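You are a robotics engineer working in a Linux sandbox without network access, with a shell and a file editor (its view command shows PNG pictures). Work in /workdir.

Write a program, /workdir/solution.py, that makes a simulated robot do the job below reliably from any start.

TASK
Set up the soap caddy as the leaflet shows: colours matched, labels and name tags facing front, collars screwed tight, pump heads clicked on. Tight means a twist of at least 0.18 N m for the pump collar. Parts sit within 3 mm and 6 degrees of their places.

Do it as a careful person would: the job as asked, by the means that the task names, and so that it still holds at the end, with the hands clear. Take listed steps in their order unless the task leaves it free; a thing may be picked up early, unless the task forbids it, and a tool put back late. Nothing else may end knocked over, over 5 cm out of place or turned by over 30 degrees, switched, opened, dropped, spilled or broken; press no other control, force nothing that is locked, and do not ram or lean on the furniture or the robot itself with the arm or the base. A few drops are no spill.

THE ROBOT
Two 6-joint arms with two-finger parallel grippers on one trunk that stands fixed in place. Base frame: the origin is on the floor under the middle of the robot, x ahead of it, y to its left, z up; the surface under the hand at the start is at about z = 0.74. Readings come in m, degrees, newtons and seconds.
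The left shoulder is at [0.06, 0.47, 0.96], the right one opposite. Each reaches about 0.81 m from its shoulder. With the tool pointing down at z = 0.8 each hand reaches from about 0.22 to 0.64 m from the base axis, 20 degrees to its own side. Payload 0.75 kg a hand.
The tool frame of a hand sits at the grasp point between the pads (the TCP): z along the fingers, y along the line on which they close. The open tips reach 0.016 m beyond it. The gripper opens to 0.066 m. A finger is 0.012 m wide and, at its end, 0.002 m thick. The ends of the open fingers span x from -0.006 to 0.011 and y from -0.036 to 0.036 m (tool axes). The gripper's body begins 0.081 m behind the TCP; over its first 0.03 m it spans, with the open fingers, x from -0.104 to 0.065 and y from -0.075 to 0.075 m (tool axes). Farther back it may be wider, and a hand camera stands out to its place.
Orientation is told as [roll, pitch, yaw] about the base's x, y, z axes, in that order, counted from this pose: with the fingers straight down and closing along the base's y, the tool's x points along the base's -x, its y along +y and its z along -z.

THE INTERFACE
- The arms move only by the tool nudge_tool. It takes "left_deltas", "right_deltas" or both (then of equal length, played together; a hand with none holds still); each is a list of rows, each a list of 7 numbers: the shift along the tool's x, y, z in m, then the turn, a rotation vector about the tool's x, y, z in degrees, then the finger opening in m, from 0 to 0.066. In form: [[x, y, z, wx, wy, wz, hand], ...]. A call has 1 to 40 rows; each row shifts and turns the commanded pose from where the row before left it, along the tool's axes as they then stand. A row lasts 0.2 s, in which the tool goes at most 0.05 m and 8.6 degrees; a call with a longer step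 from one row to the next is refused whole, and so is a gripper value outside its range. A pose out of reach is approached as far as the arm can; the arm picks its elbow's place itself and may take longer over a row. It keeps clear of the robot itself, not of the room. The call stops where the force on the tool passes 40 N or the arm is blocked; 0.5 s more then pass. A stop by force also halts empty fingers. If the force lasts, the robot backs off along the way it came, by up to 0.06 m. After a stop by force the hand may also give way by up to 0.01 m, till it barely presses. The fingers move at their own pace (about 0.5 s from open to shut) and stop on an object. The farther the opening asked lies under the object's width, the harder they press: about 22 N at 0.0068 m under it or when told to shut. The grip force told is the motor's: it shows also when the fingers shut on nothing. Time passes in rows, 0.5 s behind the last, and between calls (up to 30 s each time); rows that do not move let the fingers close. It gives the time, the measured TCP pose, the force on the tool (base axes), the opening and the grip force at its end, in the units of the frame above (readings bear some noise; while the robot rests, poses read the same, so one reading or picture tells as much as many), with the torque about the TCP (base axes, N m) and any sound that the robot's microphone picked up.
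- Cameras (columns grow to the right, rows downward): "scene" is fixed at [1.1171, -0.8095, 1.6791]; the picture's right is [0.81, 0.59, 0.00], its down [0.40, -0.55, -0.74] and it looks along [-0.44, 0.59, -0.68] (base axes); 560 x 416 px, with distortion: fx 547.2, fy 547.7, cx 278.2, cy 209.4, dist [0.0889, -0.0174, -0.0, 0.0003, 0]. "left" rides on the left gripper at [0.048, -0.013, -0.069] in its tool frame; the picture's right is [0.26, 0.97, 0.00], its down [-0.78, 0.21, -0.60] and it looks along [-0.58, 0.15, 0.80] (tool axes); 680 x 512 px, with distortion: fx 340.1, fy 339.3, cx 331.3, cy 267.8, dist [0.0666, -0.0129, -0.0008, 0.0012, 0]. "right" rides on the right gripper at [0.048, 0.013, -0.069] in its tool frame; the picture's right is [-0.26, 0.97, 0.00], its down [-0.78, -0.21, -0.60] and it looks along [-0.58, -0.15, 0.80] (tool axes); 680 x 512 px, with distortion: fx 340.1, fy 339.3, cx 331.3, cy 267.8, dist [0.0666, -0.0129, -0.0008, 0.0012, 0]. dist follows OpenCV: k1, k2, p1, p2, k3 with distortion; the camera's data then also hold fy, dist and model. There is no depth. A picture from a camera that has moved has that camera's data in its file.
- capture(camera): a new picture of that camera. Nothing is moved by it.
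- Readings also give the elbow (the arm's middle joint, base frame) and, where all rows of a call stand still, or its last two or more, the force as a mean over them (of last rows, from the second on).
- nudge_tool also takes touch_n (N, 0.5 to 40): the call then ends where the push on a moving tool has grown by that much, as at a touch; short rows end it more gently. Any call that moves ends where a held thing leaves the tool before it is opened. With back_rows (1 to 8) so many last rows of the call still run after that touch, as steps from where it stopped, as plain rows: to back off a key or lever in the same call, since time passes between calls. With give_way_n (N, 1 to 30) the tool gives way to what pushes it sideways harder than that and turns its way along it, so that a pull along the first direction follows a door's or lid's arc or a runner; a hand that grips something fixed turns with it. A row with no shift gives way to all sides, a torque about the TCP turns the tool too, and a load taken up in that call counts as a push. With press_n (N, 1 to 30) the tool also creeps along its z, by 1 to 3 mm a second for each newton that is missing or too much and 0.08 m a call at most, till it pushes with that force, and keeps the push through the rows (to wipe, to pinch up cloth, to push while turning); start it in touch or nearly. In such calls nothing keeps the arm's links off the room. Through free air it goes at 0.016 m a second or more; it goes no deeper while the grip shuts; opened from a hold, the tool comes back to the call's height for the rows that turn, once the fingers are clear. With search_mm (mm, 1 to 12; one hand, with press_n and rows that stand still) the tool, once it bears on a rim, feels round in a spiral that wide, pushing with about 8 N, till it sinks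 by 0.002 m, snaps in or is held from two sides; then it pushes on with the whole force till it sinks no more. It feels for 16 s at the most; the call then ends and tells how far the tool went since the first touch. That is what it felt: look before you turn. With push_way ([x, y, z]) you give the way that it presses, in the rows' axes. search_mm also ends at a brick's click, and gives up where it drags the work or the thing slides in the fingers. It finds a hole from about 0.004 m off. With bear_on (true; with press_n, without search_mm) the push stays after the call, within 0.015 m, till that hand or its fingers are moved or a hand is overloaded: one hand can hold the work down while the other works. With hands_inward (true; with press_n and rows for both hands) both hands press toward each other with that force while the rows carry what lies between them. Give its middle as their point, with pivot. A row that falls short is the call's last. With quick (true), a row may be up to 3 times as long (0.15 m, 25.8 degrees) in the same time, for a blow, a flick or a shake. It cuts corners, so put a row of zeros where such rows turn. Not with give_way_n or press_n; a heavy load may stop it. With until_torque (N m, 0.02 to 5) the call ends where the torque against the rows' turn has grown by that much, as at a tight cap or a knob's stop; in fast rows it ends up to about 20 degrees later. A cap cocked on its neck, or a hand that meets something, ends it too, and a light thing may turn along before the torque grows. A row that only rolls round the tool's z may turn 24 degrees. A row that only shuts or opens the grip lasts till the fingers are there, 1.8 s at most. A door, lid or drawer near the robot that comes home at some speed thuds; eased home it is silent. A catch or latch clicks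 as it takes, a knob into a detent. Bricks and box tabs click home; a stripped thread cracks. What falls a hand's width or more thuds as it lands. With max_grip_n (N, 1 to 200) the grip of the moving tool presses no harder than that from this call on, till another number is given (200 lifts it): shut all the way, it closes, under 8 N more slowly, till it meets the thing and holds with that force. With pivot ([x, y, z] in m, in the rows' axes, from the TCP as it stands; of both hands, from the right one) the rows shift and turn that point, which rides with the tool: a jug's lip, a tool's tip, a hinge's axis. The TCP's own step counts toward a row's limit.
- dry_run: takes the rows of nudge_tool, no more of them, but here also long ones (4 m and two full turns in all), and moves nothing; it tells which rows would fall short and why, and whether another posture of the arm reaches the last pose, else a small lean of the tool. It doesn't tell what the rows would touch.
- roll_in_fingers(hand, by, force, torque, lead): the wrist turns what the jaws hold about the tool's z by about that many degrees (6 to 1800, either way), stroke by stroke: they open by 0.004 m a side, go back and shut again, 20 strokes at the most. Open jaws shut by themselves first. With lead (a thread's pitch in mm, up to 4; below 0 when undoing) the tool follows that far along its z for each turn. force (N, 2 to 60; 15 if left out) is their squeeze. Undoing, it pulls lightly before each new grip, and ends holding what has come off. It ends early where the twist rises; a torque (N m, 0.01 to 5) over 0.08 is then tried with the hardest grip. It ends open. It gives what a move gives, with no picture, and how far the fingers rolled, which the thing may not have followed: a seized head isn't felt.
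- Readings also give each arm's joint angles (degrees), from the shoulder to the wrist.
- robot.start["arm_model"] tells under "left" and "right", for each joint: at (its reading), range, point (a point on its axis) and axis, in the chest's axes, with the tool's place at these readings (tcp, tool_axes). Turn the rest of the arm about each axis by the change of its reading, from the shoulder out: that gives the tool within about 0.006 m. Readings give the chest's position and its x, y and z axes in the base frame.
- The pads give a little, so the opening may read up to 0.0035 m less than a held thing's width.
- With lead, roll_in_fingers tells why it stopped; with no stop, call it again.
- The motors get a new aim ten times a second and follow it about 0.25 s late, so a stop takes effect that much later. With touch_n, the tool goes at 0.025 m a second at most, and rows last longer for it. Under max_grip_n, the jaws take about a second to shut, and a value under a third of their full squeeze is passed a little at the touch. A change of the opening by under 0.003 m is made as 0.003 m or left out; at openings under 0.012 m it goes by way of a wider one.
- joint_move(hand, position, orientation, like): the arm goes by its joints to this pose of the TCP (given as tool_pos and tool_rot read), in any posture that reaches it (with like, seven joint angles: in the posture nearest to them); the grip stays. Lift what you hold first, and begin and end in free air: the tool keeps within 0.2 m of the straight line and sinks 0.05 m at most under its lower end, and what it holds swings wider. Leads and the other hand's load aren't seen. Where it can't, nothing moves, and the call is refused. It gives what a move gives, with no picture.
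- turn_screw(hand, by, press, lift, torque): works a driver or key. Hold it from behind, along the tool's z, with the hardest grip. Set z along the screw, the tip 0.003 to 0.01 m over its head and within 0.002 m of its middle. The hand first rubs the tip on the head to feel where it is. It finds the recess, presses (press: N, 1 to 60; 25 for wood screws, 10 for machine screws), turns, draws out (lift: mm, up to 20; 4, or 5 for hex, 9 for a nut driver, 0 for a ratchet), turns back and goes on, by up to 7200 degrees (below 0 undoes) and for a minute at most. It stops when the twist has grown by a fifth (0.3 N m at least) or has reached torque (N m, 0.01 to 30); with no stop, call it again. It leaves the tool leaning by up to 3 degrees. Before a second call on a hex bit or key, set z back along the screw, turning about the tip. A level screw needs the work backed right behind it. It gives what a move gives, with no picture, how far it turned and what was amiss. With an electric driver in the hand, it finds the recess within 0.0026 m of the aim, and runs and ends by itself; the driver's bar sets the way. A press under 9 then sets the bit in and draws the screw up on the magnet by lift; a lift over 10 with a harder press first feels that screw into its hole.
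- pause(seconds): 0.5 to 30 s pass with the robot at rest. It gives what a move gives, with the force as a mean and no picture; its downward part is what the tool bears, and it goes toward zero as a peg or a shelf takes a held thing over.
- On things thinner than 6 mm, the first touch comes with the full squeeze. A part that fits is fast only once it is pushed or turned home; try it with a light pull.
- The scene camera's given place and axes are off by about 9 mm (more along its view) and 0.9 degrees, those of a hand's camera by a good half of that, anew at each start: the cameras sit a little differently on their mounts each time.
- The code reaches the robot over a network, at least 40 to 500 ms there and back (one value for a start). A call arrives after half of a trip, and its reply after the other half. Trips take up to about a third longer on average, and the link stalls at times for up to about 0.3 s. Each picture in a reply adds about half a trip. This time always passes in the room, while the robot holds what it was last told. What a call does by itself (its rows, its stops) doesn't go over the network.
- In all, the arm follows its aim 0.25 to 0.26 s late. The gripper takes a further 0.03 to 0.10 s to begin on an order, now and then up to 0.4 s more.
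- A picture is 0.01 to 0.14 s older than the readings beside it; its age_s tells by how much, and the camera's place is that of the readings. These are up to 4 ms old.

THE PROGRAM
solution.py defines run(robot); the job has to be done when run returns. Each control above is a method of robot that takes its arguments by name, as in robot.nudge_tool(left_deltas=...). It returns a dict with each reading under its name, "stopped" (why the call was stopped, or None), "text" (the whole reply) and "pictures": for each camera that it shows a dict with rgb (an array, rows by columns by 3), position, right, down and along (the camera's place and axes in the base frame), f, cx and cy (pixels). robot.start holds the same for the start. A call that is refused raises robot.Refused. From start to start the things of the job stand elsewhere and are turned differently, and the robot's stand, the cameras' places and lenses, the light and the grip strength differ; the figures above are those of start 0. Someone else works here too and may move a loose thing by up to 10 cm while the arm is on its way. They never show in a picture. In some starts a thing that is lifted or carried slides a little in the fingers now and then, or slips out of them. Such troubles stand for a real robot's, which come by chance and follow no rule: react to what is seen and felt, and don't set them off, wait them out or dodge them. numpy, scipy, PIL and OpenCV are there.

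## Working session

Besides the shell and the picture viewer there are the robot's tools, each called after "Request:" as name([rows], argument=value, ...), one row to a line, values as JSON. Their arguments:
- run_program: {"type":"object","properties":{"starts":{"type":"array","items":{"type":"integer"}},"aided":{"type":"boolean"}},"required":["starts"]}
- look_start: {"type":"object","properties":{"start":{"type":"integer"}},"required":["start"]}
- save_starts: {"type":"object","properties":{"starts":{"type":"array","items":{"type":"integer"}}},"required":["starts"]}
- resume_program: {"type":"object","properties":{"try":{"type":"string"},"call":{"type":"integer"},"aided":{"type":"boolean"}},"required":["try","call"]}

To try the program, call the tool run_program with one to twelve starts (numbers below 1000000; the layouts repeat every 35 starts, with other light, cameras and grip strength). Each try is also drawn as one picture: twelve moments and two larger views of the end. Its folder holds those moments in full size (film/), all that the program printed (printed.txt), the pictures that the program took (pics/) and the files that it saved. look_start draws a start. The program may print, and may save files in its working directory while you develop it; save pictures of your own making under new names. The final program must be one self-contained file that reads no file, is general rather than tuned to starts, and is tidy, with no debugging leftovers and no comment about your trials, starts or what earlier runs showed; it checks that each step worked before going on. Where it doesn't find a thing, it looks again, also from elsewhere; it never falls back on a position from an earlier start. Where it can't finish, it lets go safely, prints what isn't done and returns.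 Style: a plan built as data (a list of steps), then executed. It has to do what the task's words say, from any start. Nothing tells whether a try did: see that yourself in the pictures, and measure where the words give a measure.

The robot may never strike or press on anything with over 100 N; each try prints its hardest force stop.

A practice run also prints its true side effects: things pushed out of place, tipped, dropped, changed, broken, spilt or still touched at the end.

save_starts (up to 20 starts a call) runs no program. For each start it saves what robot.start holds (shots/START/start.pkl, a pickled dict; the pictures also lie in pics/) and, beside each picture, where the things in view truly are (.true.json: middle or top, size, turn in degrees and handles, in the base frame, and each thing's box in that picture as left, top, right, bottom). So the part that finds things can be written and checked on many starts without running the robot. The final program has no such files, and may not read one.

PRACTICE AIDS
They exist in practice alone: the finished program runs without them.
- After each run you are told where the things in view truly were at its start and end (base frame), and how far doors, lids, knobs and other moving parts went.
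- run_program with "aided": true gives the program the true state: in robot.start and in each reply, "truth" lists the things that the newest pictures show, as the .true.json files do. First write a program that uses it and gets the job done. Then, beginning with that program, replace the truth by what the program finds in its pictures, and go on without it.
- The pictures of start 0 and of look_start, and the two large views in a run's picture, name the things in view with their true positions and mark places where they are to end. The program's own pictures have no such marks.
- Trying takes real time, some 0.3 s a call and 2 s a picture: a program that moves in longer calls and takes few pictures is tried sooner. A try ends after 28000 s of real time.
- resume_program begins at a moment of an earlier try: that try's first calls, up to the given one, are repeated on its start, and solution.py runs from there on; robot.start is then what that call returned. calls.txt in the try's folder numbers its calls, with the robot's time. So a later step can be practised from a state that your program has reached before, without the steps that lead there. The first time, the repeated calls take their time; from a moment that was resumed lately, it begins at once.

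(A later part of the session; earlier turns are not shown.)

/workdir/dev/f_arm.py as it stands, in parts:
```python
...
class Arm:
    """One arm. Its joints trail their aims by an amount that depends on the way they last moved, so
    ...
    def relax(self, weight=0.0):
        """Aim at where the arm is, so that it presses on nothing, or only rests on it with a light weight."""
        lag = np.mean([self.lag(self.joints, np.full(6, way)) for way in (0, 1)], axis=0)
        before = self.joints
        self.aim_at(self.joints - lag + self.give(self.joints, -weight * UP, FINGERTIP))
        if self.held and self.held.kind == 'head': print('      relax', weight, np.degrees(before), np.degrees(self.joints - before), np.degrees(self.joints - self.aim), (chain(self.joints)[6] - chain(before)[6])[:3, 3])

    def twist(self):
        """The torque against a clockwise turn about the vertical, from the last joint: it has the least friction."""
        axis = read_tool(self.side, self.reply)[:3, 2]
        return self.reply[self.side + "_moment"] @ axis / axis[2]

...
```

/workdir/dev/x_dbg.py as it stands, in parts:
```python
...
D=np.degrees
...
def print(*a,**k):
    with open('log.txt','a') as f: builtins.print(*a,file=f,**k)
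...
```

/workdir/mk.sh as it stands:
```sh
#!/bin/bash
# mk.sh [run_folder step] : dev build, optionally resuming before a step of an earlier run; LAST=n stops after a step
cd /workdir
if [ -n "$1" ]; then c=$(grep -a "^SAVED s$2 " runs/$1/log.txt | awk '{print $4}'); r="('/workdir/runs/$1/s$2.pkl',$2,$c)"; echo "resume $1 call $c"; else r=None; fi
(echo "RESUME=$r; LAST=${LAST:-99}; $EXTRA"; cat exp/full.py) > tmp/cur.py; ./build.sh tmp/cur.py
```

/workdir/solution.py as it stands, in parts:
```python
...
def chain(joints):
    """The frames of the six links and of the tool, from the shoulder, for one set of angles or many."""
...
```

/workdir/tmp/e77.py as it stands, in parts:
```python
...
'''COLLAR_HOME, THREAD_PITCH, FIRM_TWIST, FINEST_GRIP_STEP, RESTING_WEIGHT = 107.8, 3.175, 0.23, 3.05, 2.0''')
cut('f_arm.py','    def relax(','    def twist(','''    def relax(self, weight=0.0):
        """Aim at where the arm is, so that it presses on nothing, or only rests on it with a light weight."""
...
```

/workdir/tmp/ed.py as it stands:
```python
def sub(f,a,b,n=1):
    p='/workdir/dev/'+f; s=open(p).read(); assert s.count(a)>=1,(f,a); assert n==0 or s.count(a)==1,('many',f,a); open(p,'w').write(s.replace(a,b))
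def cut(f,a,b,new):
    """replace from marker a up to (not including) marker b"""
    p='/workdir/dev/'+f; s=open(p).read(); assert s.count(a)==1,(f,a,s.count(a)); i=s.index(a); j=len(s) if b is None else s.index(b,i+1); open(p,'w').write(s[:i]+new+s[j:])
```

```bash
cd /workdir/tmp; cat > e78.py <<'E'
from ed import *
sub('f_arm.py','''        before = self.joints
''','')
cut('f_arm.py',"        if self.held and self.held.kind == 'head': print('      relax'","\n    def twist(",'')
open('/workdir/dev/x_dbg.py','a').write('''
_relax=Arm.relax
def relax(self,weight=0.0):
    before=self.joints; _relax(self,weight)
    if self.held and self.held.kind=='head': print('      relax',weight,D(before),D(self.joints-before),D(self.joints-self.aim),(chain(self.joints)[6]-chain(before)[6])[:3,3])
Arm.relax=relax
''')
E
python3 e78.py; cd ..; grep -n -A7 "def relax" dev/f_arm.py; python3 fin.py tmp/final_v2.py; ./mk.sh; python3 -c "import ast;ast.parse(open('solution.py').read())"; cat tmp/t11.py | head -30
```

```text
201:    def relax(self, weight=0.0):
202-        """Aim at where the arm is, so that it presses on nothing, or only rests on it with a light weight."""
203-        lag = np.mean([self.lag(self.joints, np.full(6, way)) for way in (0, 1)], axis=0)
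204-        self.aim_at(self.joints - lag + self.give(self.joints, -weight * UP, FINGERTIP))
205-
206-    def twist(self):
207-        """The torque against a clockwise turn about the vertical, from the last joint: it has the least friction."""
208-        axis = read_tool(self.side, self.reply)[:3, 2]
never read: []
undefined: set()
2526 lines; long: []
from ld import *
cell=load_state('/workdir/runs/074_start308/s21.pkl'); t=cell.part_for('clip','purple'); a=cell.arms['right']
f0=t.local
for dx,dy,yaw in((0,0,32),(12,6,33),(25,16,33)):
    t.local=f0@upright(dx,dy,0,yaw); room=cell.room(without=[t]); site=Site(None,t.local,40*UP); print(dx,dy,yaw)
    for up in(0,1):
      for lean in range(36,70,3):
        h=hold_at((0,0,8),leaning(lean,180,up),21.8,3,0); T=t.frame@h.tool
        j,sp=joints_for(inverse(a.shoulder.frame)@T@inverse(a.tool.local)); q,c=a.solve(T[None]); b=a.balls(q,h.opening)[0]; g=room.gaps(b[:,None],20.)
        k=g[LINK_BALLS:].argmin()
        print('  ',up,lean,round(sp),D(j).round(),c.round(1),'links',g[:LINK_BALLS].min().round(1),'hand',g[LINK_BALLS:].min().round(1),hand_balls(h.opening)[k].round(),b[LINK_BALLS+k].round())
```

Request:
run_program(starts=[1008,1010,320,321,358,382], aided=true)

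```text
start 1008: the program ran to its end; ended at 2303 s after 1222 calls; force stops 0; side effects: none; picture: runs/077_start1008/film.png
truly, at the start (base frame, m): square pump bottle middle [0.497, -0.167, 0.803], turned 99.0 degrees; name tag middle [0.59, -0.08, 0.762], turned 91.0 degrees; dip tube pump middle [0.461, 0.34, 0.819], turned 92.0 degrees; lock clip middle [0.676, -0.248, 0.75], turned 91.0 degrees; square pump bottle middle [0.495, -0.082, 0.803], turned 85.0 degrees; name tag middle [0.594, -0.25, 0.762], turned 91.0 degrees; dip tube pump middle [0.46, 0.412, 0.819], turned 92.0 degrees; lock clip middle [0.674, -0.163, 0.75], turned 91.0 degrees; square pump bottle middle [0.499, -0.252, 0.803], turned 96.0 degrees; name tag middle [0.592, -0.165, 0.762], turned 91.0 degrees; dip tube pump middle [0.458, 0.484, 0.819], turned 92.0 degrees; lock clip middle [0.672, -0.078, 0.75], turned 91.0 degrees; pump collar middle [0.559, 0.33, 0.752], turned 92.0 degrees; press-on pump head middle [0.652, 0.336, 0.754], turned 107.0 degrees; pump collar middle [0.557, 0.415, 0.752], turned 92.0 degrees; press-on pump head middle [0.65, 0.415, 0.754], turned 82.0 degrees
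truly, at the end (base frame, m): square pump bottle middle [0.481, 0.069, 0.807], turned 92.0 degrees; name tag middle [0.526, 0.07, 0.778], turned 92.0 degrees; dip tube pump middle [0.48, 0.068, 0.827], turned -60.0 degrees; lock clip middle [0.488, 0.069, 0.878], turned 93.0 degrees; square pump bottle middle [0.478, 0.14, 0.807], turned 91.0 degrees; name tag middle [0.523, 0.142, 0.778], turned 92.0 degrees; dip tube pump middle [0.478, 0.14, 0.827], turned -153.0 degrees; lock clip middle [0.485, 0.141, 0.878], turned 95.0 degrees; square pump bottle middle [0.475, 0.212, 0.807], turned 93.0 degrees; name tag middle [0.519, 0.214, 0.778], turned 92.0 degrees; lock clip middle [0.482, 0.212, 0.878], turned 91.0 degrees; pump collar middle [0.481, 0.069, 0.864], turned 86.0 degrees; press-on pump head middle [0.494, 0.069, 0.896], turned 92.0 degrees; pump collar middle [0.478, 0.14, 0.864], turned 81.0 degrees; press-on pump head middle [0.491, 0.14, 0.896], turned 91.0 degrees; pump collar middle [0.475, 0.212, 0.864], turned 138.0 degrees

start 1010: the program ran to its end; ended at 2670 s after 1223 calls; force stops 0; side effects: none; picture: runs/077_start1010/film.png
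truly, at the start (base frame, m): square pump bottle middle [0.471, -0.143, 0.803], turned 97.0 degrees; name tag middle [0.568, -0.06, 0.762], turned 89.0 degrees; dip tube pump middle [0.459, 0.365, 0.819], turned 89.0 degrees; lock clip middle [0.647, -0.232, 0.75], turned 89.0 degrees; square pump bottle middle [0.473, -0.058, 0.803], turned 83.0 degrees; name tag middle [0.565, -0.23, 0.762], turned 89.0 degrees; dip tube pump middle [0.461, 0.437, 0.819], turned 89.0 degrees; lock clip middle [0.648, -0.147, 0.75], turned 89.0 degrees; square pump bottle middle [0.47, -0.228, 0.803], turned 93.0 degrees; name tag middle [0.566, -0.145, 0.762], turned 89.0 degrees; dip tube pump middle [0.462, 0.509, 0.819], turned 89.0 degrees; lock clip middle [0.65, -0.062, 0.75], turned 89.0 degrees; pump collar middle [0.556, 0.35, 0.752], turned 89.0 degrees; press-on pump head middle [0.649, 0.352, 0.754], turned 104.0 degrees; pump collar middle [0.558, 0.435, 0.752], turned 89.0 degrees; press-on pump head middle [0.651, 0.431, 0.754], turned 79.0 degrees
truly, at the end (base frame, m): square pump bottle middle [0.46, 0.075, 0.807], turned 89.0 degrees; name tag middle [0.506, 0.074, 0.778], turned 89.0 degrees; lock clip middle [0.468, 0.074, 0.878], turned 90.0 degrees; square pump bottle middle [0.462, 0.148, 0.807], turned 88.0 degrees; name tag middle [0.506, 0.147, 0.778], turned 89.0 degrees; dip tube pump middle [0.462, 0.148, 0.827], turned -152.0 degrees; lock clip middle [0.468, 0.147, 0.878], turned 87.0 degrees; square pump bottle middle [0.463, 0.22, 0.807], turned 89.0 degrees; name tag middle [0.508, 0.218, 0.778], turned 89.0 degrees; lock clip middle [0.471, 0.22, 0.878], turned 86.0 degrees; pump collar middle [0.46, 0.075, 0.864], turned 77.0 degrees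; press-on pump head middle [0.474, 0.075, 0.896], turned 89.0 degrees; pump collar middle [0.462, 0.148, 0.864], turned 19.0 degrees; press-on pump head middle [0.475, 0.147, 0.896], turned 88.0 degrees; pump collar middle [0.463, 0.22, 0.864], turned -132.0 degrees; press-on pump head middle [0.477, 0.22, 0.896], turned 88.0 degrees

start 320: the program ran to its end; ended at 1603 s after 944 calls; force stops 0; side effects: none; picture: runs/077_start320/film.png
truly, at the start (base frame, m): square pump bottle middle [0.434, -0.351, 0.803], turned 99.0 degrees; name tag middle [0.528, -0.265, 0.762], turned 91.0 degrees; dip tube pump middle [0.405, 0.156, 0.819], turned 91.0 degrees; lock clip middle [0.612, -0.434, 0.75], turned 91.0 degrees; square pump bottle middle [0.433, -0.266, 0.803], turned 85.0 degrees; name tag middle [0.53, -0.435, 0.762], turned 91.0 degrees; dip tube pump middle [0.404, 0.228, 0.819], turned 91.0 degrees; lock clip middle [0.611, -0.349, 0.75], turned 91.0 degrees; square pump bottle middle [0.435, -0.436, 0.803], turned 95.0 degrees; name tag middle [0.529, -0.35, 0.762], turned 91.0 degrees; dip tube pump middle [0.404, 0.3, 0.819], turned 91.0 degrees; lock clip middle [0.61, -0.264, 0.75], turned 91.0 degrees; pump collar middle [0.503, 0.144, 0.752], turned 91.0 degrees; press-on pump head middle [0.596, 0.149, 0.754], turned 106.0 degrees; pump collar middle [0.501, 0.229, 0.752], turned 91.0 degrees; press-on pump head middle [0.595, 0.228, 0.754], turned 81.0 degrees
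truly, at the end (base frame, m): square pump bottle middle [0.419, -0.097, 0.807], turned 90.0 degrees; name tag middle [0.465, -0.096, 0.778], turned 90.0 degrees; lock clip middle [0.426, -0.097, 0.878], turned 92.0 degrees; square pump bottle middle [0.419, -0.024, 0.807], turned 90.0 degrees; name tag middle [0.464, -0.025, 0.778], turned 90.0 degrees; lock clip middle [0.426, -0.025, 0.878], turned 89.0 degrees; square pump bottle middle [0.419, 0.047, 0.807], turned 90.0 degrees; name tag middle [0.464, 0.047, 0.778], turned 90.0 degrees; dip tube pump middle [0.419, 0.047, 0.827], turned -61.0 degrees; lock clip middle [0.426, 0.046, 0.878], turned 90.0 degrees; pump collar middle [0.419, -0.097, 0.864], turned -35.0 degrees; press-on pump head middle [0.433, -0.096, 0.896], turned 93.0 degrees; pump collar middle [0.419, -0.024, 0.864], turned 24.0 degrees; press-on pump head middle [0.433, -0.025, 0.896], turned 89.0 degrees; pump collar middle [0.419, 0.047, 0.864], turned 77.0 degrees; press-on pump head middle [0.432, 0.048, 0.896], turned 93.0 degrees

start 321: the program ran to its end; ended at 1894 s after 1069 calls; force stops 0; side effects: none; picture: runs/077_start321/film.png
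truly, at the start (base frame, m): square pump bottle middle [0.496, -0.266, 0.803], turned 101.0 degrees; name tag middle [0.587, -0.177, 0.762], turned 93.0 degrees; dip tube pump middle [0.45, 0.24, 0.819], turned 93.0 degrees; lock clip middle [0.677, -0.343, 0.75], turned 93.0 degrees; square pump bottle middle [0.492, -0.181, 0.803], turned 87.0 degrees; name tag middle [0.595, -0.346, 0.762], turned 93.0 degrees; dip tube pump middle [0.446, 0.312, 0.819], turned 93.0 degrees; lock clip middle [0.673, -0.258, 0.75], turned 93.0 degrees; square pump bottle middle [0.5, -0.351, 0.803], turned 97.0 degrees; name tag middle [0.591, -0.261, 0.762], turned 93.0 degrees; dip tube pump middle [0.443, 0.384, 0.819], turned 93.0 degrees; lock clip middle [0.669, -0.173, 0.75], turned 93.0 degrees; pump collar middle [0.547, 0.232, 0.752], turned 93.0 degrees; press-on pump head middle [0.64, 0.24, 0.754], turned 108.0 degrees; pump collar middle [0.543, 0.317, 0.752], turned 93.0 degrees; press-on pump head middle [0.637, 0.319, 0.754], turned 83.0 degrees
truly, at the end (base frame, m): square pump bottle middle [0.477, -0.089, 0.807], turned 94.0 degrees; name tag middle [0.522, -0.086, 0.778], turned 94.0 degrees; square pump bottle middle [0.472, -0.016, 0.807], turned 94.0 degrees; name tag middle [0.517, -0.014, 0.778], turned 94.0 degrees; dip tube pump middle [0.472, -0.016, 0.827], turned 129.0 degrees; lock clip middle [0.478, -0.016, 0.878], turned 93.0 degrees; square pump bottle middle [0.467, 0.055, 0.807], turned 94.0 degrees; name tag middle [0.512, 0.058, 0.778], turned 95.0 degrees; dip tube pump middle [0.467, 0.055, 0.827], turned -55.0 degrees; lock clip middle [0.474, 0.055, 0.878], turned 94.0 degrees; pump collar middle [0.477, -0.089, 0.864], turned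 -68.0 degrees; press-on pump head middle [0.491, -0.088, 0.896], turned 93.0 degrees; pump collar middle [0.472, -0.016, 0.864], turned -38.0 degrees; press-on pump head middle [0.485, -0.015, 0.896], turned 94.0 degrees; pump collar middle [0.467, 0.055, 0.864], turned 23.0 degrees; press-on pump head middle [0.48, 0.056, 0.896], turned 94.0 degrees

start 358: the program ran to its end; ended at 2670 s after 1447 calls; force stops 0; side effects: none; picture: runs/077_start358/film.png
truly, at the start (base frame, m): square pump bottle middle [0.531, -0.251, 0.803], turned 98.0 degrees; name tag middle [0.626, -0.165, 0.762], turned 90.0 degrees; dip tube pump middle [0.505, 0.257, 0.819], turned 90.0 degrees; lock clip middle [0.709, -0.334, 0.75], turned 90.0 degrees; square pump bottle middle [0.531, -0.166, 0.803], turned 84.0 degrees; name tag middle [0.627, -0.335, 0.762], turned 90.0 degrees; dip tube pump middle [0.505, 0.329, 0.819], turned 90.0 degrees; lock clip middle [0.709, -0.249, 0.75], turned 90.0 degrees; square pump bottle middle [0.532, -0.336, 0.803], turned 94.0 degrees; name tag middle [0.627, -0.25, 0.762], turned 90.0 degrees; dip tube pump middle [0.504, 0.401, 0.819], turned 90.0 degrees; lock clip middle [0.708, -0.164, 0.75], turned 90.0 degrees; pump collar middle [0.603, 0.245, 0.752], turned 90.0 degrees; press-on pump head middle [0.696, 0.249, 0.754], turned 105.0 degrees; pump collar middle [0.62, 0.35, 0.752], turned 63.0 degrees; press-on pump head middle [0.695, 0.328, 0.754], turned 80.0 degrees
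truly, at the end (base frame, m): square pump bottle middle [0.521, -0.031, 0.807], turned 91.0 degrees; name tag middle [0.566, -0.031, 0.778], turned 91.0 degrees; dip tube pump middle [0.521, -0.031, 0.827], turned 144.0 degrees; lock clip middle [0.528, -0.031, 0.878], turned 87.0 degrees; square pump bottle middle [0.52, 0.04, 0.807], turned 91.0 degrees; name tag middle [0.565, 0.041, 0.778], turned 91.0 degrees; lock clip middle [0.528, 0.041, 0.878], turned 91.0 degrees; square pump bottle middle [0.519, 0.113, 0.807], turned 90.0 degrees; name tag middle [0.564, 0.113, 0.778], turned 91.0 degrees; lock clip middle [0.526, 0.114, 0.878], turned 91.0 degrees; pump collar middle [0.521, -0.031, 0.864], turned -40.0 degrees; press-on pump head middle [0.535, -0.031, 0.897], turned 90.0 degrees; pump collar middle [0.52, 0.04, 0.864], turned -99.0 degrees; press-on pump head middle [0.533, 0.041, 0.896], turned 90.0 degrees; pump collar middle [0.519, 0.113, 0.864], turned 139.0 degrees; press-on pump head middle [0.533, 0.113, 0.896], turned 90.0 degrees

start 382: the program ran to its end; ended at 1579 s after 775 calls; force stops 0; side effects: none; picture: runs/077_start382/film.png
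truly, at the start (base frame, m): square pump bottle middle [0.481, -0.162, 0.803], turned 99.0 degrees; name tag middle [0.575, -0.076, 0.762], turned 91.0 degrees; dip tube pump middle [0.453, 0.345, 0.819], turned 91.0 degrees; lock clip middle [0.659, -0.246, 0.75], turned 91.0 degrees; square pump bottle middle [0.48, -0.077, 0.803], turned 85.0 degrees; name tag middle [0.577, -0.246, 0.762], turned 91.0 degrees; dip tube pump middle [0.453, 0.417, 0.819], turned 91.0 degrees; lock clip middle [0.658, -0.161, 0.75], turned 91.0 degrees; square pump bottle middle [0.482, -0.247, 0.803], turned 95.0 degrees; name tag middle [0.576, -0.161, 0.762], turned 91.0 degrees; dip tube pump middle [0.452, 0.489, 0.819], turned 91.0 degrees; lock clip middle [0.657, -0.076, 0.75], turned 91.0 degrees; pump collar middle [0.551, 0.333, 0.752], turned 91.0 degrees; press-on pump head middle [0.644, 0.338, 0.754], turned 106.0 degrees; pump collar middle [0.55, 0.418, 0.752], turned 91.0 degrees; press-on pump head middle [0.643, 0.417, 0.754], turned 81.0 degrees
truly, at the end (base frame, m): square pump bottle middle [0.471, 0.017, 0.807], turned 91.0 degrees; name tag middle [0.517, 0.018, 0.778], turned 91.0 degrees; dip tube pump middle [0.471, 0.016, 0.827], turned 124.0 degrees; lock clip middle [0.658, -0.246, 0.75], turned 91.0 degrees; square pump bottle middle [0.47, 0.088, 0.807], turned 90.0 degrees; name tag middle [0.515, 0.09, 0.778], turned 91.0 degrees; dip tube pump middle [0.469, 0.089, 0.827], turned -25.0 degrees; lock clip middle [0.657, -0.161, 0.75], turned 91.0 degrees; square pump bottle middle [0.468, 0.16, 0.807], turned 90.0 degrees; name tag middle [0.513, 0.161, 0.778], turned 91.0 degrees; dip tube pump middle [0.468, 0.161, 0.827], turned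 -119.0 degrees; lock clip middle [0.47, -0.073, 0.75], turned -152.0 degrees; pump collar middle [0.471, 0.017, 0.864], turned 20.0 degrees; press-on pump head middle [0.644, 0.338, 0.754], turned 106.0 degrees; pump collar middle [0.47, 0.088, 0.864], turned 81.0 degrees; press-on pump head middle [0.643, 0.417, 0.754], turned 81.0 degrees
Could not slide the purple lock clip on: the right arm cannot go that way.
Not done: slide the purple lock clip on; slide the orange lock clip on; slide the teal lock clip on; see that the teal lock clip sits right; click a head onto the teal bottle; see that the orange lock clip sits right; click a head onto the orange bottle; see that the purple lock clip sits right; click a head onto the purple bottle; see that the teal bottle's head faces front; see that the orange bottle's head faces front; see that the purple bottle's head faces front; see that the purple lock clip is still on; see that the orange lock clip is still on; see that the teal lock clip is still on; take the hands away
```

```bash
cd /workdir; for d in runs/077_*; do echo $d; grep -a "TROUBLE\|FAILED\|swung" $d/log.txt | cut -c1-200; done; grep -a -A45 "^STEP 21" runs/077_start382/log.txt | cut -c1-220
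```

```text
runs/077_start1008
TROUBLE put the teal name tag into its slot : the fingers did not get a proper hold of the teal tag 290
runs/077_start1010
runs/077_start320
TROUBLE see that the orange lock clip sits right : the orange clip does not sit as it should 824
runs/077_start321
runs/077_start358
TROUBLE slide the orange lock clip on : the orange clip does not go into its place 1041
runs/077_start382
TROUBLE slide the purple lock clip on : the right arm cannot go that way 737
TROUBLE slide the purple lock clip on : the right arm cannot go that way 742
TROUBLE slide the purple lock clip on : the right arm cannot go that way 747
TROUBLE slide the purple lock clip on : the right arm cannot go that way 752
TROUBLE slide the purple lock clip on : the right arm cannot go that way 756
FAILED Could not slide the purple lock clip on: the right arm cannot go that way.
TROUBLE take the hands away : the purple clip is not where it was 768
FAILED Not done: slide the purple lock clip on; slide the orange lock clip on; slide the teal lock clip on; see that the teal lock clip sits right; click a head onto the teal bottle; see that the oran
STEP 21 slide the purple lock clip on call 723 t 1488.9 cpu 277
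== purple clip right lean 42 az 212 down w25.5 cost 12.66 [ -10. -315.    4.] passes 0
   look 229 sighted tool [ 0.09 -0.77 -0.59  0.17  0.27 -0.24] r  0.1s
   look 230 sighted tool [-0.09 -0.12 -0.42  0.06  0.08 -0.06] r  0.1s
   look 231 grasp tool [ 0.02  0.06 -0.12  0.07 -0.01 -0.03] r  0.1s
   look 232 held [np.float64(0.6), np.float64(0.73), np.float64(0.72), np.float64(0.75)] [-1.48 -0.28  0.51  0.12  0.42  0.44]
   look 233 held [np.float64(0.23), np.float64(0.29), np.float64(0.46), np.float64(0.29)] [ 2.63 -0.24 -7.6  -3.29 13.34  3.17]
TROUBLE slide the purple lock clip on : the right arm cannot go that way 737
== purple clip right lean 55 az 118 down w25.5 cost 8.81 [ -10. -315.    4.] passes 0
   look 234 held [np.float64(0.34), np.float64(0.3), np.float64(0.38), np.float64(0.21)] [ 2.14 -0.29 -9.17 -1.31 21.72  1.8 ]
TROUBLE slide the purple lock clip on : the right arm cannot go that way 742
== purple clip right lean 42 az 122 down w25.5 cost 8.81 [ -10. -315.    4.] passes 0
   look 235 held [np.float64(0.33), np.float64(0.26), np.float64(0.43), np.float64(0.26)] [ 1.32 -0.63 -4.96 -3.   12.84 -0.15]
TROUBLE slide the purple lock clip on : the right arm cannot go that way 747
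== purple clip right lean 55 az 118 down w25.5 cost 8.81 [ -10. -315.    4.] passes 0
   look 236 held [np.float64(0.27), np.float64(0.19), np.float64(0.42), np.float64(0.26)] [ 1.7   0.2  -7.59 -0.45 19.63  0.1 ]
TROUBLE slide the purple lock clip on : the right arm cannot go that way 752
== purple clip right lean 42 az 122 down w25.5 cost 8.81 [ -10. -315.    4.] passes 0
   look 237 held [np.float64(0.31), np.float64(0.28), np.float64(0.4), np.float64(0.24)] [ 1.32 -0.01 -7.5  -0.54 21.48  1.33]
TROUBLE slide the purple lock clip on : the right arm cannot go that way 756
FAILED Could not slide the purple lock clip on: the right arm cannot go that way.
STEP 36 take the hands away call 756 t 1543.8 cpu 289
   look 238 held [np.float64(0.25), np.float64(0.25), np.float64(0.39), np.float64(0.26)] [ 1.24 -0.53 -4.27 -3.41 12.89 -1.18]
      relaxed t=1564.1 F=[1.6 1.1 0.2] M=[0.07 0.07 0.01] w=21.1/23.4  FINE B(-48.0,-110.9)
   look 239 sighted tool [-0.26 -0.21 -0.12 -0.   -0.05  0.13] r caddy:0.48 head:0.41 head:0.44 head:0.43 purple clip:0.25 0.5s
TROUBLE take the hands away : the purple clip is not where it was 768
SAVED s37 call 775
FAILED Not done: slide the purple lock clip on; slide the orange lock clip on; slide the teal lock clip on; see that the teal lock clip sits right; click a head onto the teal bottle; see that the orange lock clip sits ri
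DONE call 775 t 1579.4 cpu 291
```

```bash
cd /workdir; for s in 320 321; do echo $s; grep -a "relax\|ease\|  home" runs/077_start$s/log.txt | tail -28 | cut -c1-230; done; cat dev/g_room.py | sed -n 55,125p
```

```text
320
      home [ 0.39  0.03  0.9  -0.18  1.02  0.01] t=1313.9 F=[-1.7 -1.  -1.1] M=[ 0.05 -0.11  0.03] w=20.9/25.8 truth-belief [-0.65 -0.12  0.44]
      relaxed t=1316.1 F=[2.2 2.7 1.4] M=[-0.1   0.03  0.02] w=20.9/25.8 [ 0.5   0.05  1.19 -0.17  1.01  0.  ] FINE B(-51.6,-35.8) c(1.3,1.0,126 y1)
      relax 0.0 [-59.    45.59  56.64  10.2   44.71 -27.4 ] [-0.09 -0.02  0.01  0.19 -0.07 -0.55] [ 0.04  1.6  -0.04 -0.17  0.26 -0.09] [-0.38 -0.51  0.4 ]
      ease [ 0.74 -0.08] [ 0.45 -0.29 -0.62] [ 0.74 -0.08 -0.  ] 0 FINE B(-51.6,-34.8) c(0.3,-0.2,124 y2) h(0.0,-1.0,137 y-13 t1)
      home [-0.28  0.1  -0.61 -0.45 -1.62 -2.99] t=1373.1 F=[ 3.5 -6.9  1.7] M=[0.11 0.12 0.  ] w=23.0/26.0 truth-belief [-1.09 -3.07  0.93]
      relax 0.0 [-59.08  45.57  56.66  10.38  44.63 -27.95] [ 0.01 -0.04  0.06 -0.   -0.03 -0.09] [ 0.13  1.58  0.01 -0.36  0.3   0.37] [-0.01  0.11  0.1 ]
      relaxed t=1375.0 F=[ 2.4 -3.3  0.4] M=[-0.02  0.12  0.  ] w=23.0/25.6 [-0.3   0.19 -0.5  -0.5  -1.59 -2.91] FINE B(-51.6,-34.8) c(0.3,-0.2,124 y2) h(0.0,-0.0,137 y-13 t1)
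      relax 0.0 [  45.43   35.71   67.03    1.88   78.14 -145.98] [-0.02 -0.03  0.01  0.05 -0.03  0.04] [-0.1   1.27  0.28 -0.05  0.03 -0.2 ] [0.09 0.08 0.22]
      ease [0.52 0.8 ] [-0.65 -0.2   0.13] [ 0.52  0.8  -0.  ] 0 FINE B(-51.6,-35.8) c(0.3,-0.2,124 y2) h(0.7,0.3,137 y3)
      relax 2.0 [  45.41   35.68   67.03    1.92   78.11 -145.94] [-0.01 -0.02  0.01  0.04 -0.06 -0.01] [-0.1   1.01  0.12 -0.05 -0.   -0.25] [0.1  0.21 0.19]
      relaxed t=1411.7 F=[-0.3 -0.1  2.1] M=[ 0.06 -0.16 -0.02] w=22.5/24.0 [-0.97 -0.62  0.3  -2.09  2.79  2.94] FINE B(-51.6,-35.8) c(0.3,0.8,124 y2) h(0.7,0.3,137 y3)
      ease [1.15 1.08] [ 0.07 -0.43  0.32] [ 1.15  1.08 -0.  ] 0 FINE B(-50.7,36.2) c(0.3,-1.0,124 y0)
      ease [0.31 0.2 ] [ 0.08 -0.33  2.09] [ 0.31  0.2  -0.59] 0 FINE B(-50.7,36.2) c(0.3,0.1,126 y-1)
      relaxed t=1450.2 F=[-3.1 -4.5 -2.2] M=[ 0.14 -0.06  0.02] w=20.9/25.9 [-0.47 -0.77  3.05 -0.64  0.38 -0.02] FINE B(-50.7,36.2) c(0.3,0.1,126 y-1)
      relax 2.0 [-55.21  40.99  59.97   6.49  58.94 -34.73] [-0.01 -0.01 -0.05 -0.01  0.17  0.09] [-0.01  1.13  0.05 -0.14  0.22  0.19] [-0.22  0.23  0.2 ]
      ease [ 0.64 -0.58] [ 0.45  0.27 -0.25] [ 0.64 -0.58 -0.  ] 0 FINE B(-50.7,37.2) c(0.3,-0.9,124 y-1) h(0.7,-0.8,138 y-1 t1)
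      home [-0.07  1.02 -0.25  0.54  0.58 -0.12] t=1501.5 F=[-1.6  1.9  1. ] M=[-0.1  -0.17 -0.04] w=23.2/26.3 truth-belief [ 0.01 -0.29  0.69]
      relax 2.0 [-55.21  40.98  59.92   6.48  59.11 -34.63] [-0.   -0.03  0.07  0.03 -0.12 -0.  ] [-0.01  1.11  0.17 -0.1  -0.06  0.09] [ 0.1  -0.09 -0.  ]
      relaxed t=1504.0 F=[ 3.5 -4.7  1. ] M=[0.12 0.04 0.02] w=23.2/25.8 [ 0.03  0.9  -0.24  0.49  0.52 -0.15] FINE B(-50.7,37.2) c(0.3,-0.9,124 y-1) h(0.7,-0.8,138 y-1 t1)
      relax 2.0 [-47.85  39.8   59.48  -3.68  75.53 -25.12] [-0.06 -0.03 -0.01  0.18  0.32 -0.01] [-0.07  0.86  0.57  0.04  0.24  0.01] [-0.69  0.81  0.19]
      ease [ 0.43 -2.02] [-0.31 -0.03  0.08] [ 0.43 -2.02 -0.  ] 0 FINE B(-49.7,109.2 t1) c(0.3,1.0,124 y0 t1)
      relax 2.0 [-47.95  40.44  58.25  -3.28  76.53 -25.19] [-0.01  0.01 -0.04  0.02  0.1  -0.01] [ 0.01  0.99  0.37 -0.03  0.15  0.03] [-0.12  0.13  0.09]
      ease [-1.64 -0.81] [-0.35  0.15  0.37] [-1.64 -0.81 -0.  ] 0 FINE B(-48.7,109.2 t1) c(0.3,-1.0,124 y0 t1)
      relax 2.0 [-48.08  40.44  58.18  -3.18  76.59 -25.42] [-0.04 -0.02  0.1   0.06 -0.18 -0.02] [ 0.01  1.    0.41  0.03 -0.11  0.01] [ 0.01 -0.29 -0.31]
      ease [-0.83  0.47] [-0.22  0.12  0.19] [-0.83  0.47 -0.  ] 0 FINE B(-49.7,108.2 t1) c(1.3,-1.0,124 y0 t1)
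      home [ 0.95 -0.54  0.19  1.84  0.07  2.86] t=1553.1 F=[ 0.9 -0.4  1. ] M=[-0.02  0.08 -0.05] w=22.8/26.2 truth-belief [ -1.37 -73.17   0.21]
      relax 2.0 [-48.12  40.42  58.28  -3.12  76.4  -25.44] [ 0.   -0.02  0.03  0.01 -0.01  0.05] [ 0.05  1.    0.35 -0.02  0.06  0.08] [-0.01  0.1   0.02]
      relaxed t=1555.3 F=[ 0.4 -1.  -0.3] M=[-0.01  0.05 -0.03] w=22.8/26.4 [ 0.94 -0.44  0.21  1.86  0.06  2.81] FINE B(-49.7,108.2 t1) c(1.3,-1.0,124 y0 t1)
321
      ease [-0.6   0.84] [-0.07 -0.35  0.28] [-0.6   0.84 -0.  ] 0 FINE B(-49.5,-112.3 t1) c(0.3,-0.6,124 y1 t1) h(0.7,-0.7,138 y-1 t1)
      relax 0.0 [-58.96  56.96  36.78  28.11  55.7  -42.82] [-0.02 -0.02  0.05  0.17 -0.15 -0.21] [-0.08  1.6   0.36 -0.18  0.27 -0.06] [ 0.24 -0.26  0.3 ]
      ease [-0.34  0.26] [ 0.07 -0.31  0.06] [-0.34  0.26 -0.  ] 0 FINE B(-49.5,-112.3 t1) c(0.3,-0.6,124 y1 t1) h(0.7,0.3,138 y-1 t1)
      home [ 1.53 -0.66  0.09  1.18 -0.78  1.71] t=1586.7 F=[ 1.1 -3.7 -0.8] M=[0.08 0.13 0.06] w=24.5/32.8 truth-belief [-0.12  1.04  0.69]
      relax 0.0 [-58.98  56.94  36.83  28.28  55.55 -43.02] [-0.02 -0.02  0.    0.05  0.03 -0.07] [-0.08  1.61  0.31 -0.3   0.45  0.07] [-0.1   0.01  0.19]
      relaxed t=1589.3 F=[ 0.4 -1.1 -0.7] M=[0.03 0.08 0.04] w=24.5/32.6 [ 1.43 -0.64  0.27  1.17 -0.79  1.76] FINE B(-49.5,-112.3 t1) c(0.3,-0.6,124 y1 t1) h(0.7,0.3,138 y-1 t1)
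      relax 0.0 [  44.14   38.52   62.3    -5.49   70.11 -149.69] [-0.01  0.03 -0.06 -0.01 -0.06 -0.  ] [ 0.06  1.43  0.2  -0.11  0.18  0.02] [0.38 0.25 0.11]
      ease [0.4  0.55] [ 0.45  0.82 -0.94] [ 0.4   0.55 -0.  ] 0 FINE B(-50.5,-112.3) c(0.4,1.7,124 y-2) h(1.8,1.2,137 y-1 t2)
      relax 2.0 [  44.13   38.55   62.24   -5.5    70.05 -149.7 ] [ 0.01 -0.02  0.01  0.   -0.1   0.01] [ 0.08  1.09  0.08 -0.14  0.06  0.03] [0.1  0.33 0.2 ]
      relaxed t=1632.9 F=[2.9 3.1 2.1] M=[-0.1   0.02 -0.01] w=23.5/33.1 [ 0.95  0.52 -0.74  0.4  -1.17  0.07] FINE B(-50.5,-112.3) c(1.4,1.7,124 y-2) h(1.8,1.2,137 y-1 t1)
      relax 2.0 [-53.2   45.83  52.69  15.52  59.41 -33.11] [ 0.01  0.04 -0.03 -0.06 -0.06  0.07] [ 0.05  1.06  0.1  -0.13 -0.05  0.07] [ 0.12 -0.22 -0.19]
      ease [1.19 0.23] [0.05 0.39 0.08] [ 1.19  0.23 -0.  ] 0 FINE B(-52.1,-40.1) c(-0.7,0.7,124 y-1) h(0.8,1.0,137 y0 t1)
      relax 2.0 [-53.17  45.9   52.56  15.38  59.45 -32.9 ] [ 0.01 -0.02  0.03  0.    0.03  0.  ] [ 0.    0.95  0.23 -0.08  0.04 -0.01] [-0.02  0.22  0.  ]
      ease [0.98 0.04] [0.03 0.41 0.09] [ 0.98  0.04 -0.  ] 0 FINE B(-52.0,-39.1) c(-0.7,-0.3,124 y-1) h(0.7,0.3,137 y-1 t1)
      home [-0.37  0.41  0.11  0.75  0.48 -0.18] t=1694.3 F=[-1.2  1.5  0.5] M=[-0.09 -0.09 -0.03] w=24.5/32.9 truth-belief [ 0.32  0.64 -0.03]
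      relax 2.0 [-53.16  45.88  52.6   15.38  59.48 -32.9 ] [-0.02  0.02 -0.04  0.03  0.06 -0.01] [-0.02  0.99  0.16 -0.05  0.07 -0.02] [-0.07 -0.01 -0.  ]
      relaxed t=1697.3 F=[-0.2  1.1  1.6] M=[-0.09 -0.1  -0.03] w=24.5/33.4 [-0.44  0.42  0.1   0.79  0.48 -0.18] FINE B(-52.0,-39.1) c(-0.7,-0.3,124 y-1) h(0.7,0.3,137 y-1 t1)
      relax 2.0 [-46.42  38.7   62.97   5.75  63.67 -22.19] [ 0.03  0.06 -0.11 -0.07  0.18  0.28] [-0.01  1.12  0.36 -0.02  0.12  0.19] [-0.03  0.22 -0.09]
      ease [ 1.04 -1.37] [-0.16 -0.32  0.08] [ 1.04 -1.37 -0.  ] 0 FINE B(-53.6,33.0) c(0.3,-0.1,124 y-3)
      relax 2.0 [-46.42  39.09  61.96   5.7   64.55 -21.9 ] [ 0.02  0.04 -0.15 -0.1   0.35  0.09] [-0.02  1.07  0.25 -0.04  0.44 -0.  ] [-0.4  0.4  0.2]
      ease [ 0.18 -1.65] [-0.88 -1.    1.82] [ 0.18 -1.65 -0.  ] 0 FINE B(-53.6,32.0) c(0.3,0.9,124 y-3)
      relax 2.0 [-46.4   39.13  61.72   5.69  64.95 -21.83] [ 0.01  0.02 -0.02  0.    0.05  0.  ] [ 0.    0.91  0.6   0.09  0.05 -0.06] [-0.01  0.1  -0.09]
      ease [ 0.5  -1.78] [-0.21 -1.11  2.09] [ 0.5  -1.78 -0.  ] 0 FINE B(-53.6,32.0 t1) c(1.3,0.8,124 y-3 t1)
      relax 2.0 [-46.4   39.46  61.32   5.71  65.09 -21.88] [-0.01  0.01 -0.02  0.02  0.04 -0.01] [ 0.02  0.87  0.75  0.11 -0.06 -0.07] [-0.02  0.03 -0.02]
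      ease [-0.52  0.14] [-0.43 -0.1   0.97] [-0.52  0.14 -0.  ] 0 FINE B(-53.6,32.0 t1) c(1.3,-0.2,124 y-3 t1)
      home [ 0.8  -0.32  1.    1.82  0.75  0.28] t=1762.6 F=[-3.5  3.7 -1.6] M=[-0.09 -0.1  -0.03] w=23.1/33.2 truth-belief [ -0.25 -71.05  -1.03]
      relax 2.0 [-46.41  39.47  61.3    5.73  65.13 -21.89] [-0.    0.02 -0.09  0.01  0.06 -0.  ] [ 0.03  0.87  0.68  0.1  -0.03 -0.06] [ 0.12 -0.11  0.32]
      relaxed t=1765.6 F=[-2.5  3.2 -1.3] M=[-0.1  -0.11  0.  ] w=23.1/33.2 [ 0.92 -0.45  1.31  1.82  0.74  0.28] FINE B(-53.6,32.0 t1) c(1.3,-0.2,124 y-3 t1)
                gaps[near] = np.minimum(gaps[near], gap - flat[near, 3])
        if len(self.balls):
            apart = cdist(flat[:, :3], self.balls[:, :3]) - self.balls[:, 3]
            gaps = np.minimum(gaps, apart.min(1) - flat[:, 3])
        return gaps.reshape(balls.shape[:-1]).min(-1)


def eased(waypoints, pace=1.0):
    """Joint angles, row by row, along straight legs that start and end gently."""
    rows = []
    for start, end in zip(waypoints, waypoints[1:]):
        tools = chain(start + np.linspace(0, 1, 9)[:, None] * (end - start))[6]
        length = np.linalg.norm(np.diff(tools[:, :3, 3], axis=0), axis=1).sum()
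        count = int(max(length / 28, np.degrees(np.abs(end - start)).max() / 6.5) / pace) + 2
        share = np.arange(1, count + 1) / count
        rows += list(start + (share - 0.1 * np.sin(2 * np.pi * share))[:, None] * (end - start))
    return np.array(rows)


def is_easy(joints):
    return np.isfinite(strain(joints, size(chain(joints)[4][:3, 3])))


def grown_way(start, end, is_clear):
    """Waypoints from a tree of clear legs that is grown at random from either end; or None."""
    chance, trees = np.random.default_rng(0), ([[start]], [[end]])
    for turn in range(800):
        tree, other = trees[::1 - turn % 2 * 2]
        aim = start + chance.uniform() * (end - start) + 8 * RAISE_HAND + WANDERING * chance.normal(size=6)
        branch = min(tree, key=lambda branch: size((branch[-1] - aim) / WANDERING))
        branch = branch + [branch[-1] + chance.uniform(0.05, 0.7) * unit(aim - branch[-1])]
        if is_easy(branch[-1]) and is_clear(branch[-2:]):
            tree.append(branch)
            rest = min(other, key=lambda rest: size((rest[-1] - branch[-1]) / WANDERING))
            if is_clear([branch[-1], rest[-1]]):
                return (branch + rest[::-1])[::1 - turn % 2 * 2]
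    return None


def shortened(way, is_clear):
    """The way without the waypoints that it can do without."""
    if len(way) < 3:
        return way
    farthest = next((k for k in range(len(way) - 1, 1, -1) if is_clear([way[0], way[k]])), 1)
    return way[:1] + shortened(way[farthest:], is_clear)


def route(arm, room, end):
    """Joint angles that lead an arm, with what it holds, clear of the room to other angles; or None.
    Only near its ends may the route come as close to things as the ends do."""
    start = arm.joints
    at_ends = room.gaps(arm.balls(np.array([start, end])), arm.berth + 2) - 1.5
    lifted = [[start] + [start + a * RAISE_HAND] * (a > 0) + [end + b * RAISE_HAND] * (b > 0) + [end]
              for a, b in sorted(itertools.product((0, 5, 10, 18, 28), repeat=2), key=sum)]
    for berth, widening in ((arm.berth, 40.0), (arm.berth / 2, 0.0)):
        def is_clear(way):
            return all(map(is_easy, way[1:-1])) and all(
                (room.gaps(arm.balls(rows), berth + 1)
                 > np.minimum((at_ends + widening * cdist(rows, [start, end], "chebyshev")).min(1), berth)).all()
                for rows in (eased(way, pace) for pace in (2.0, 0.3)))

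        way = next(filter(is_clear, lifted), None) or grown_way(start, end, is_clear)
        if way:
            return list(eased(shortened(way, is_clear)))
    return None
```

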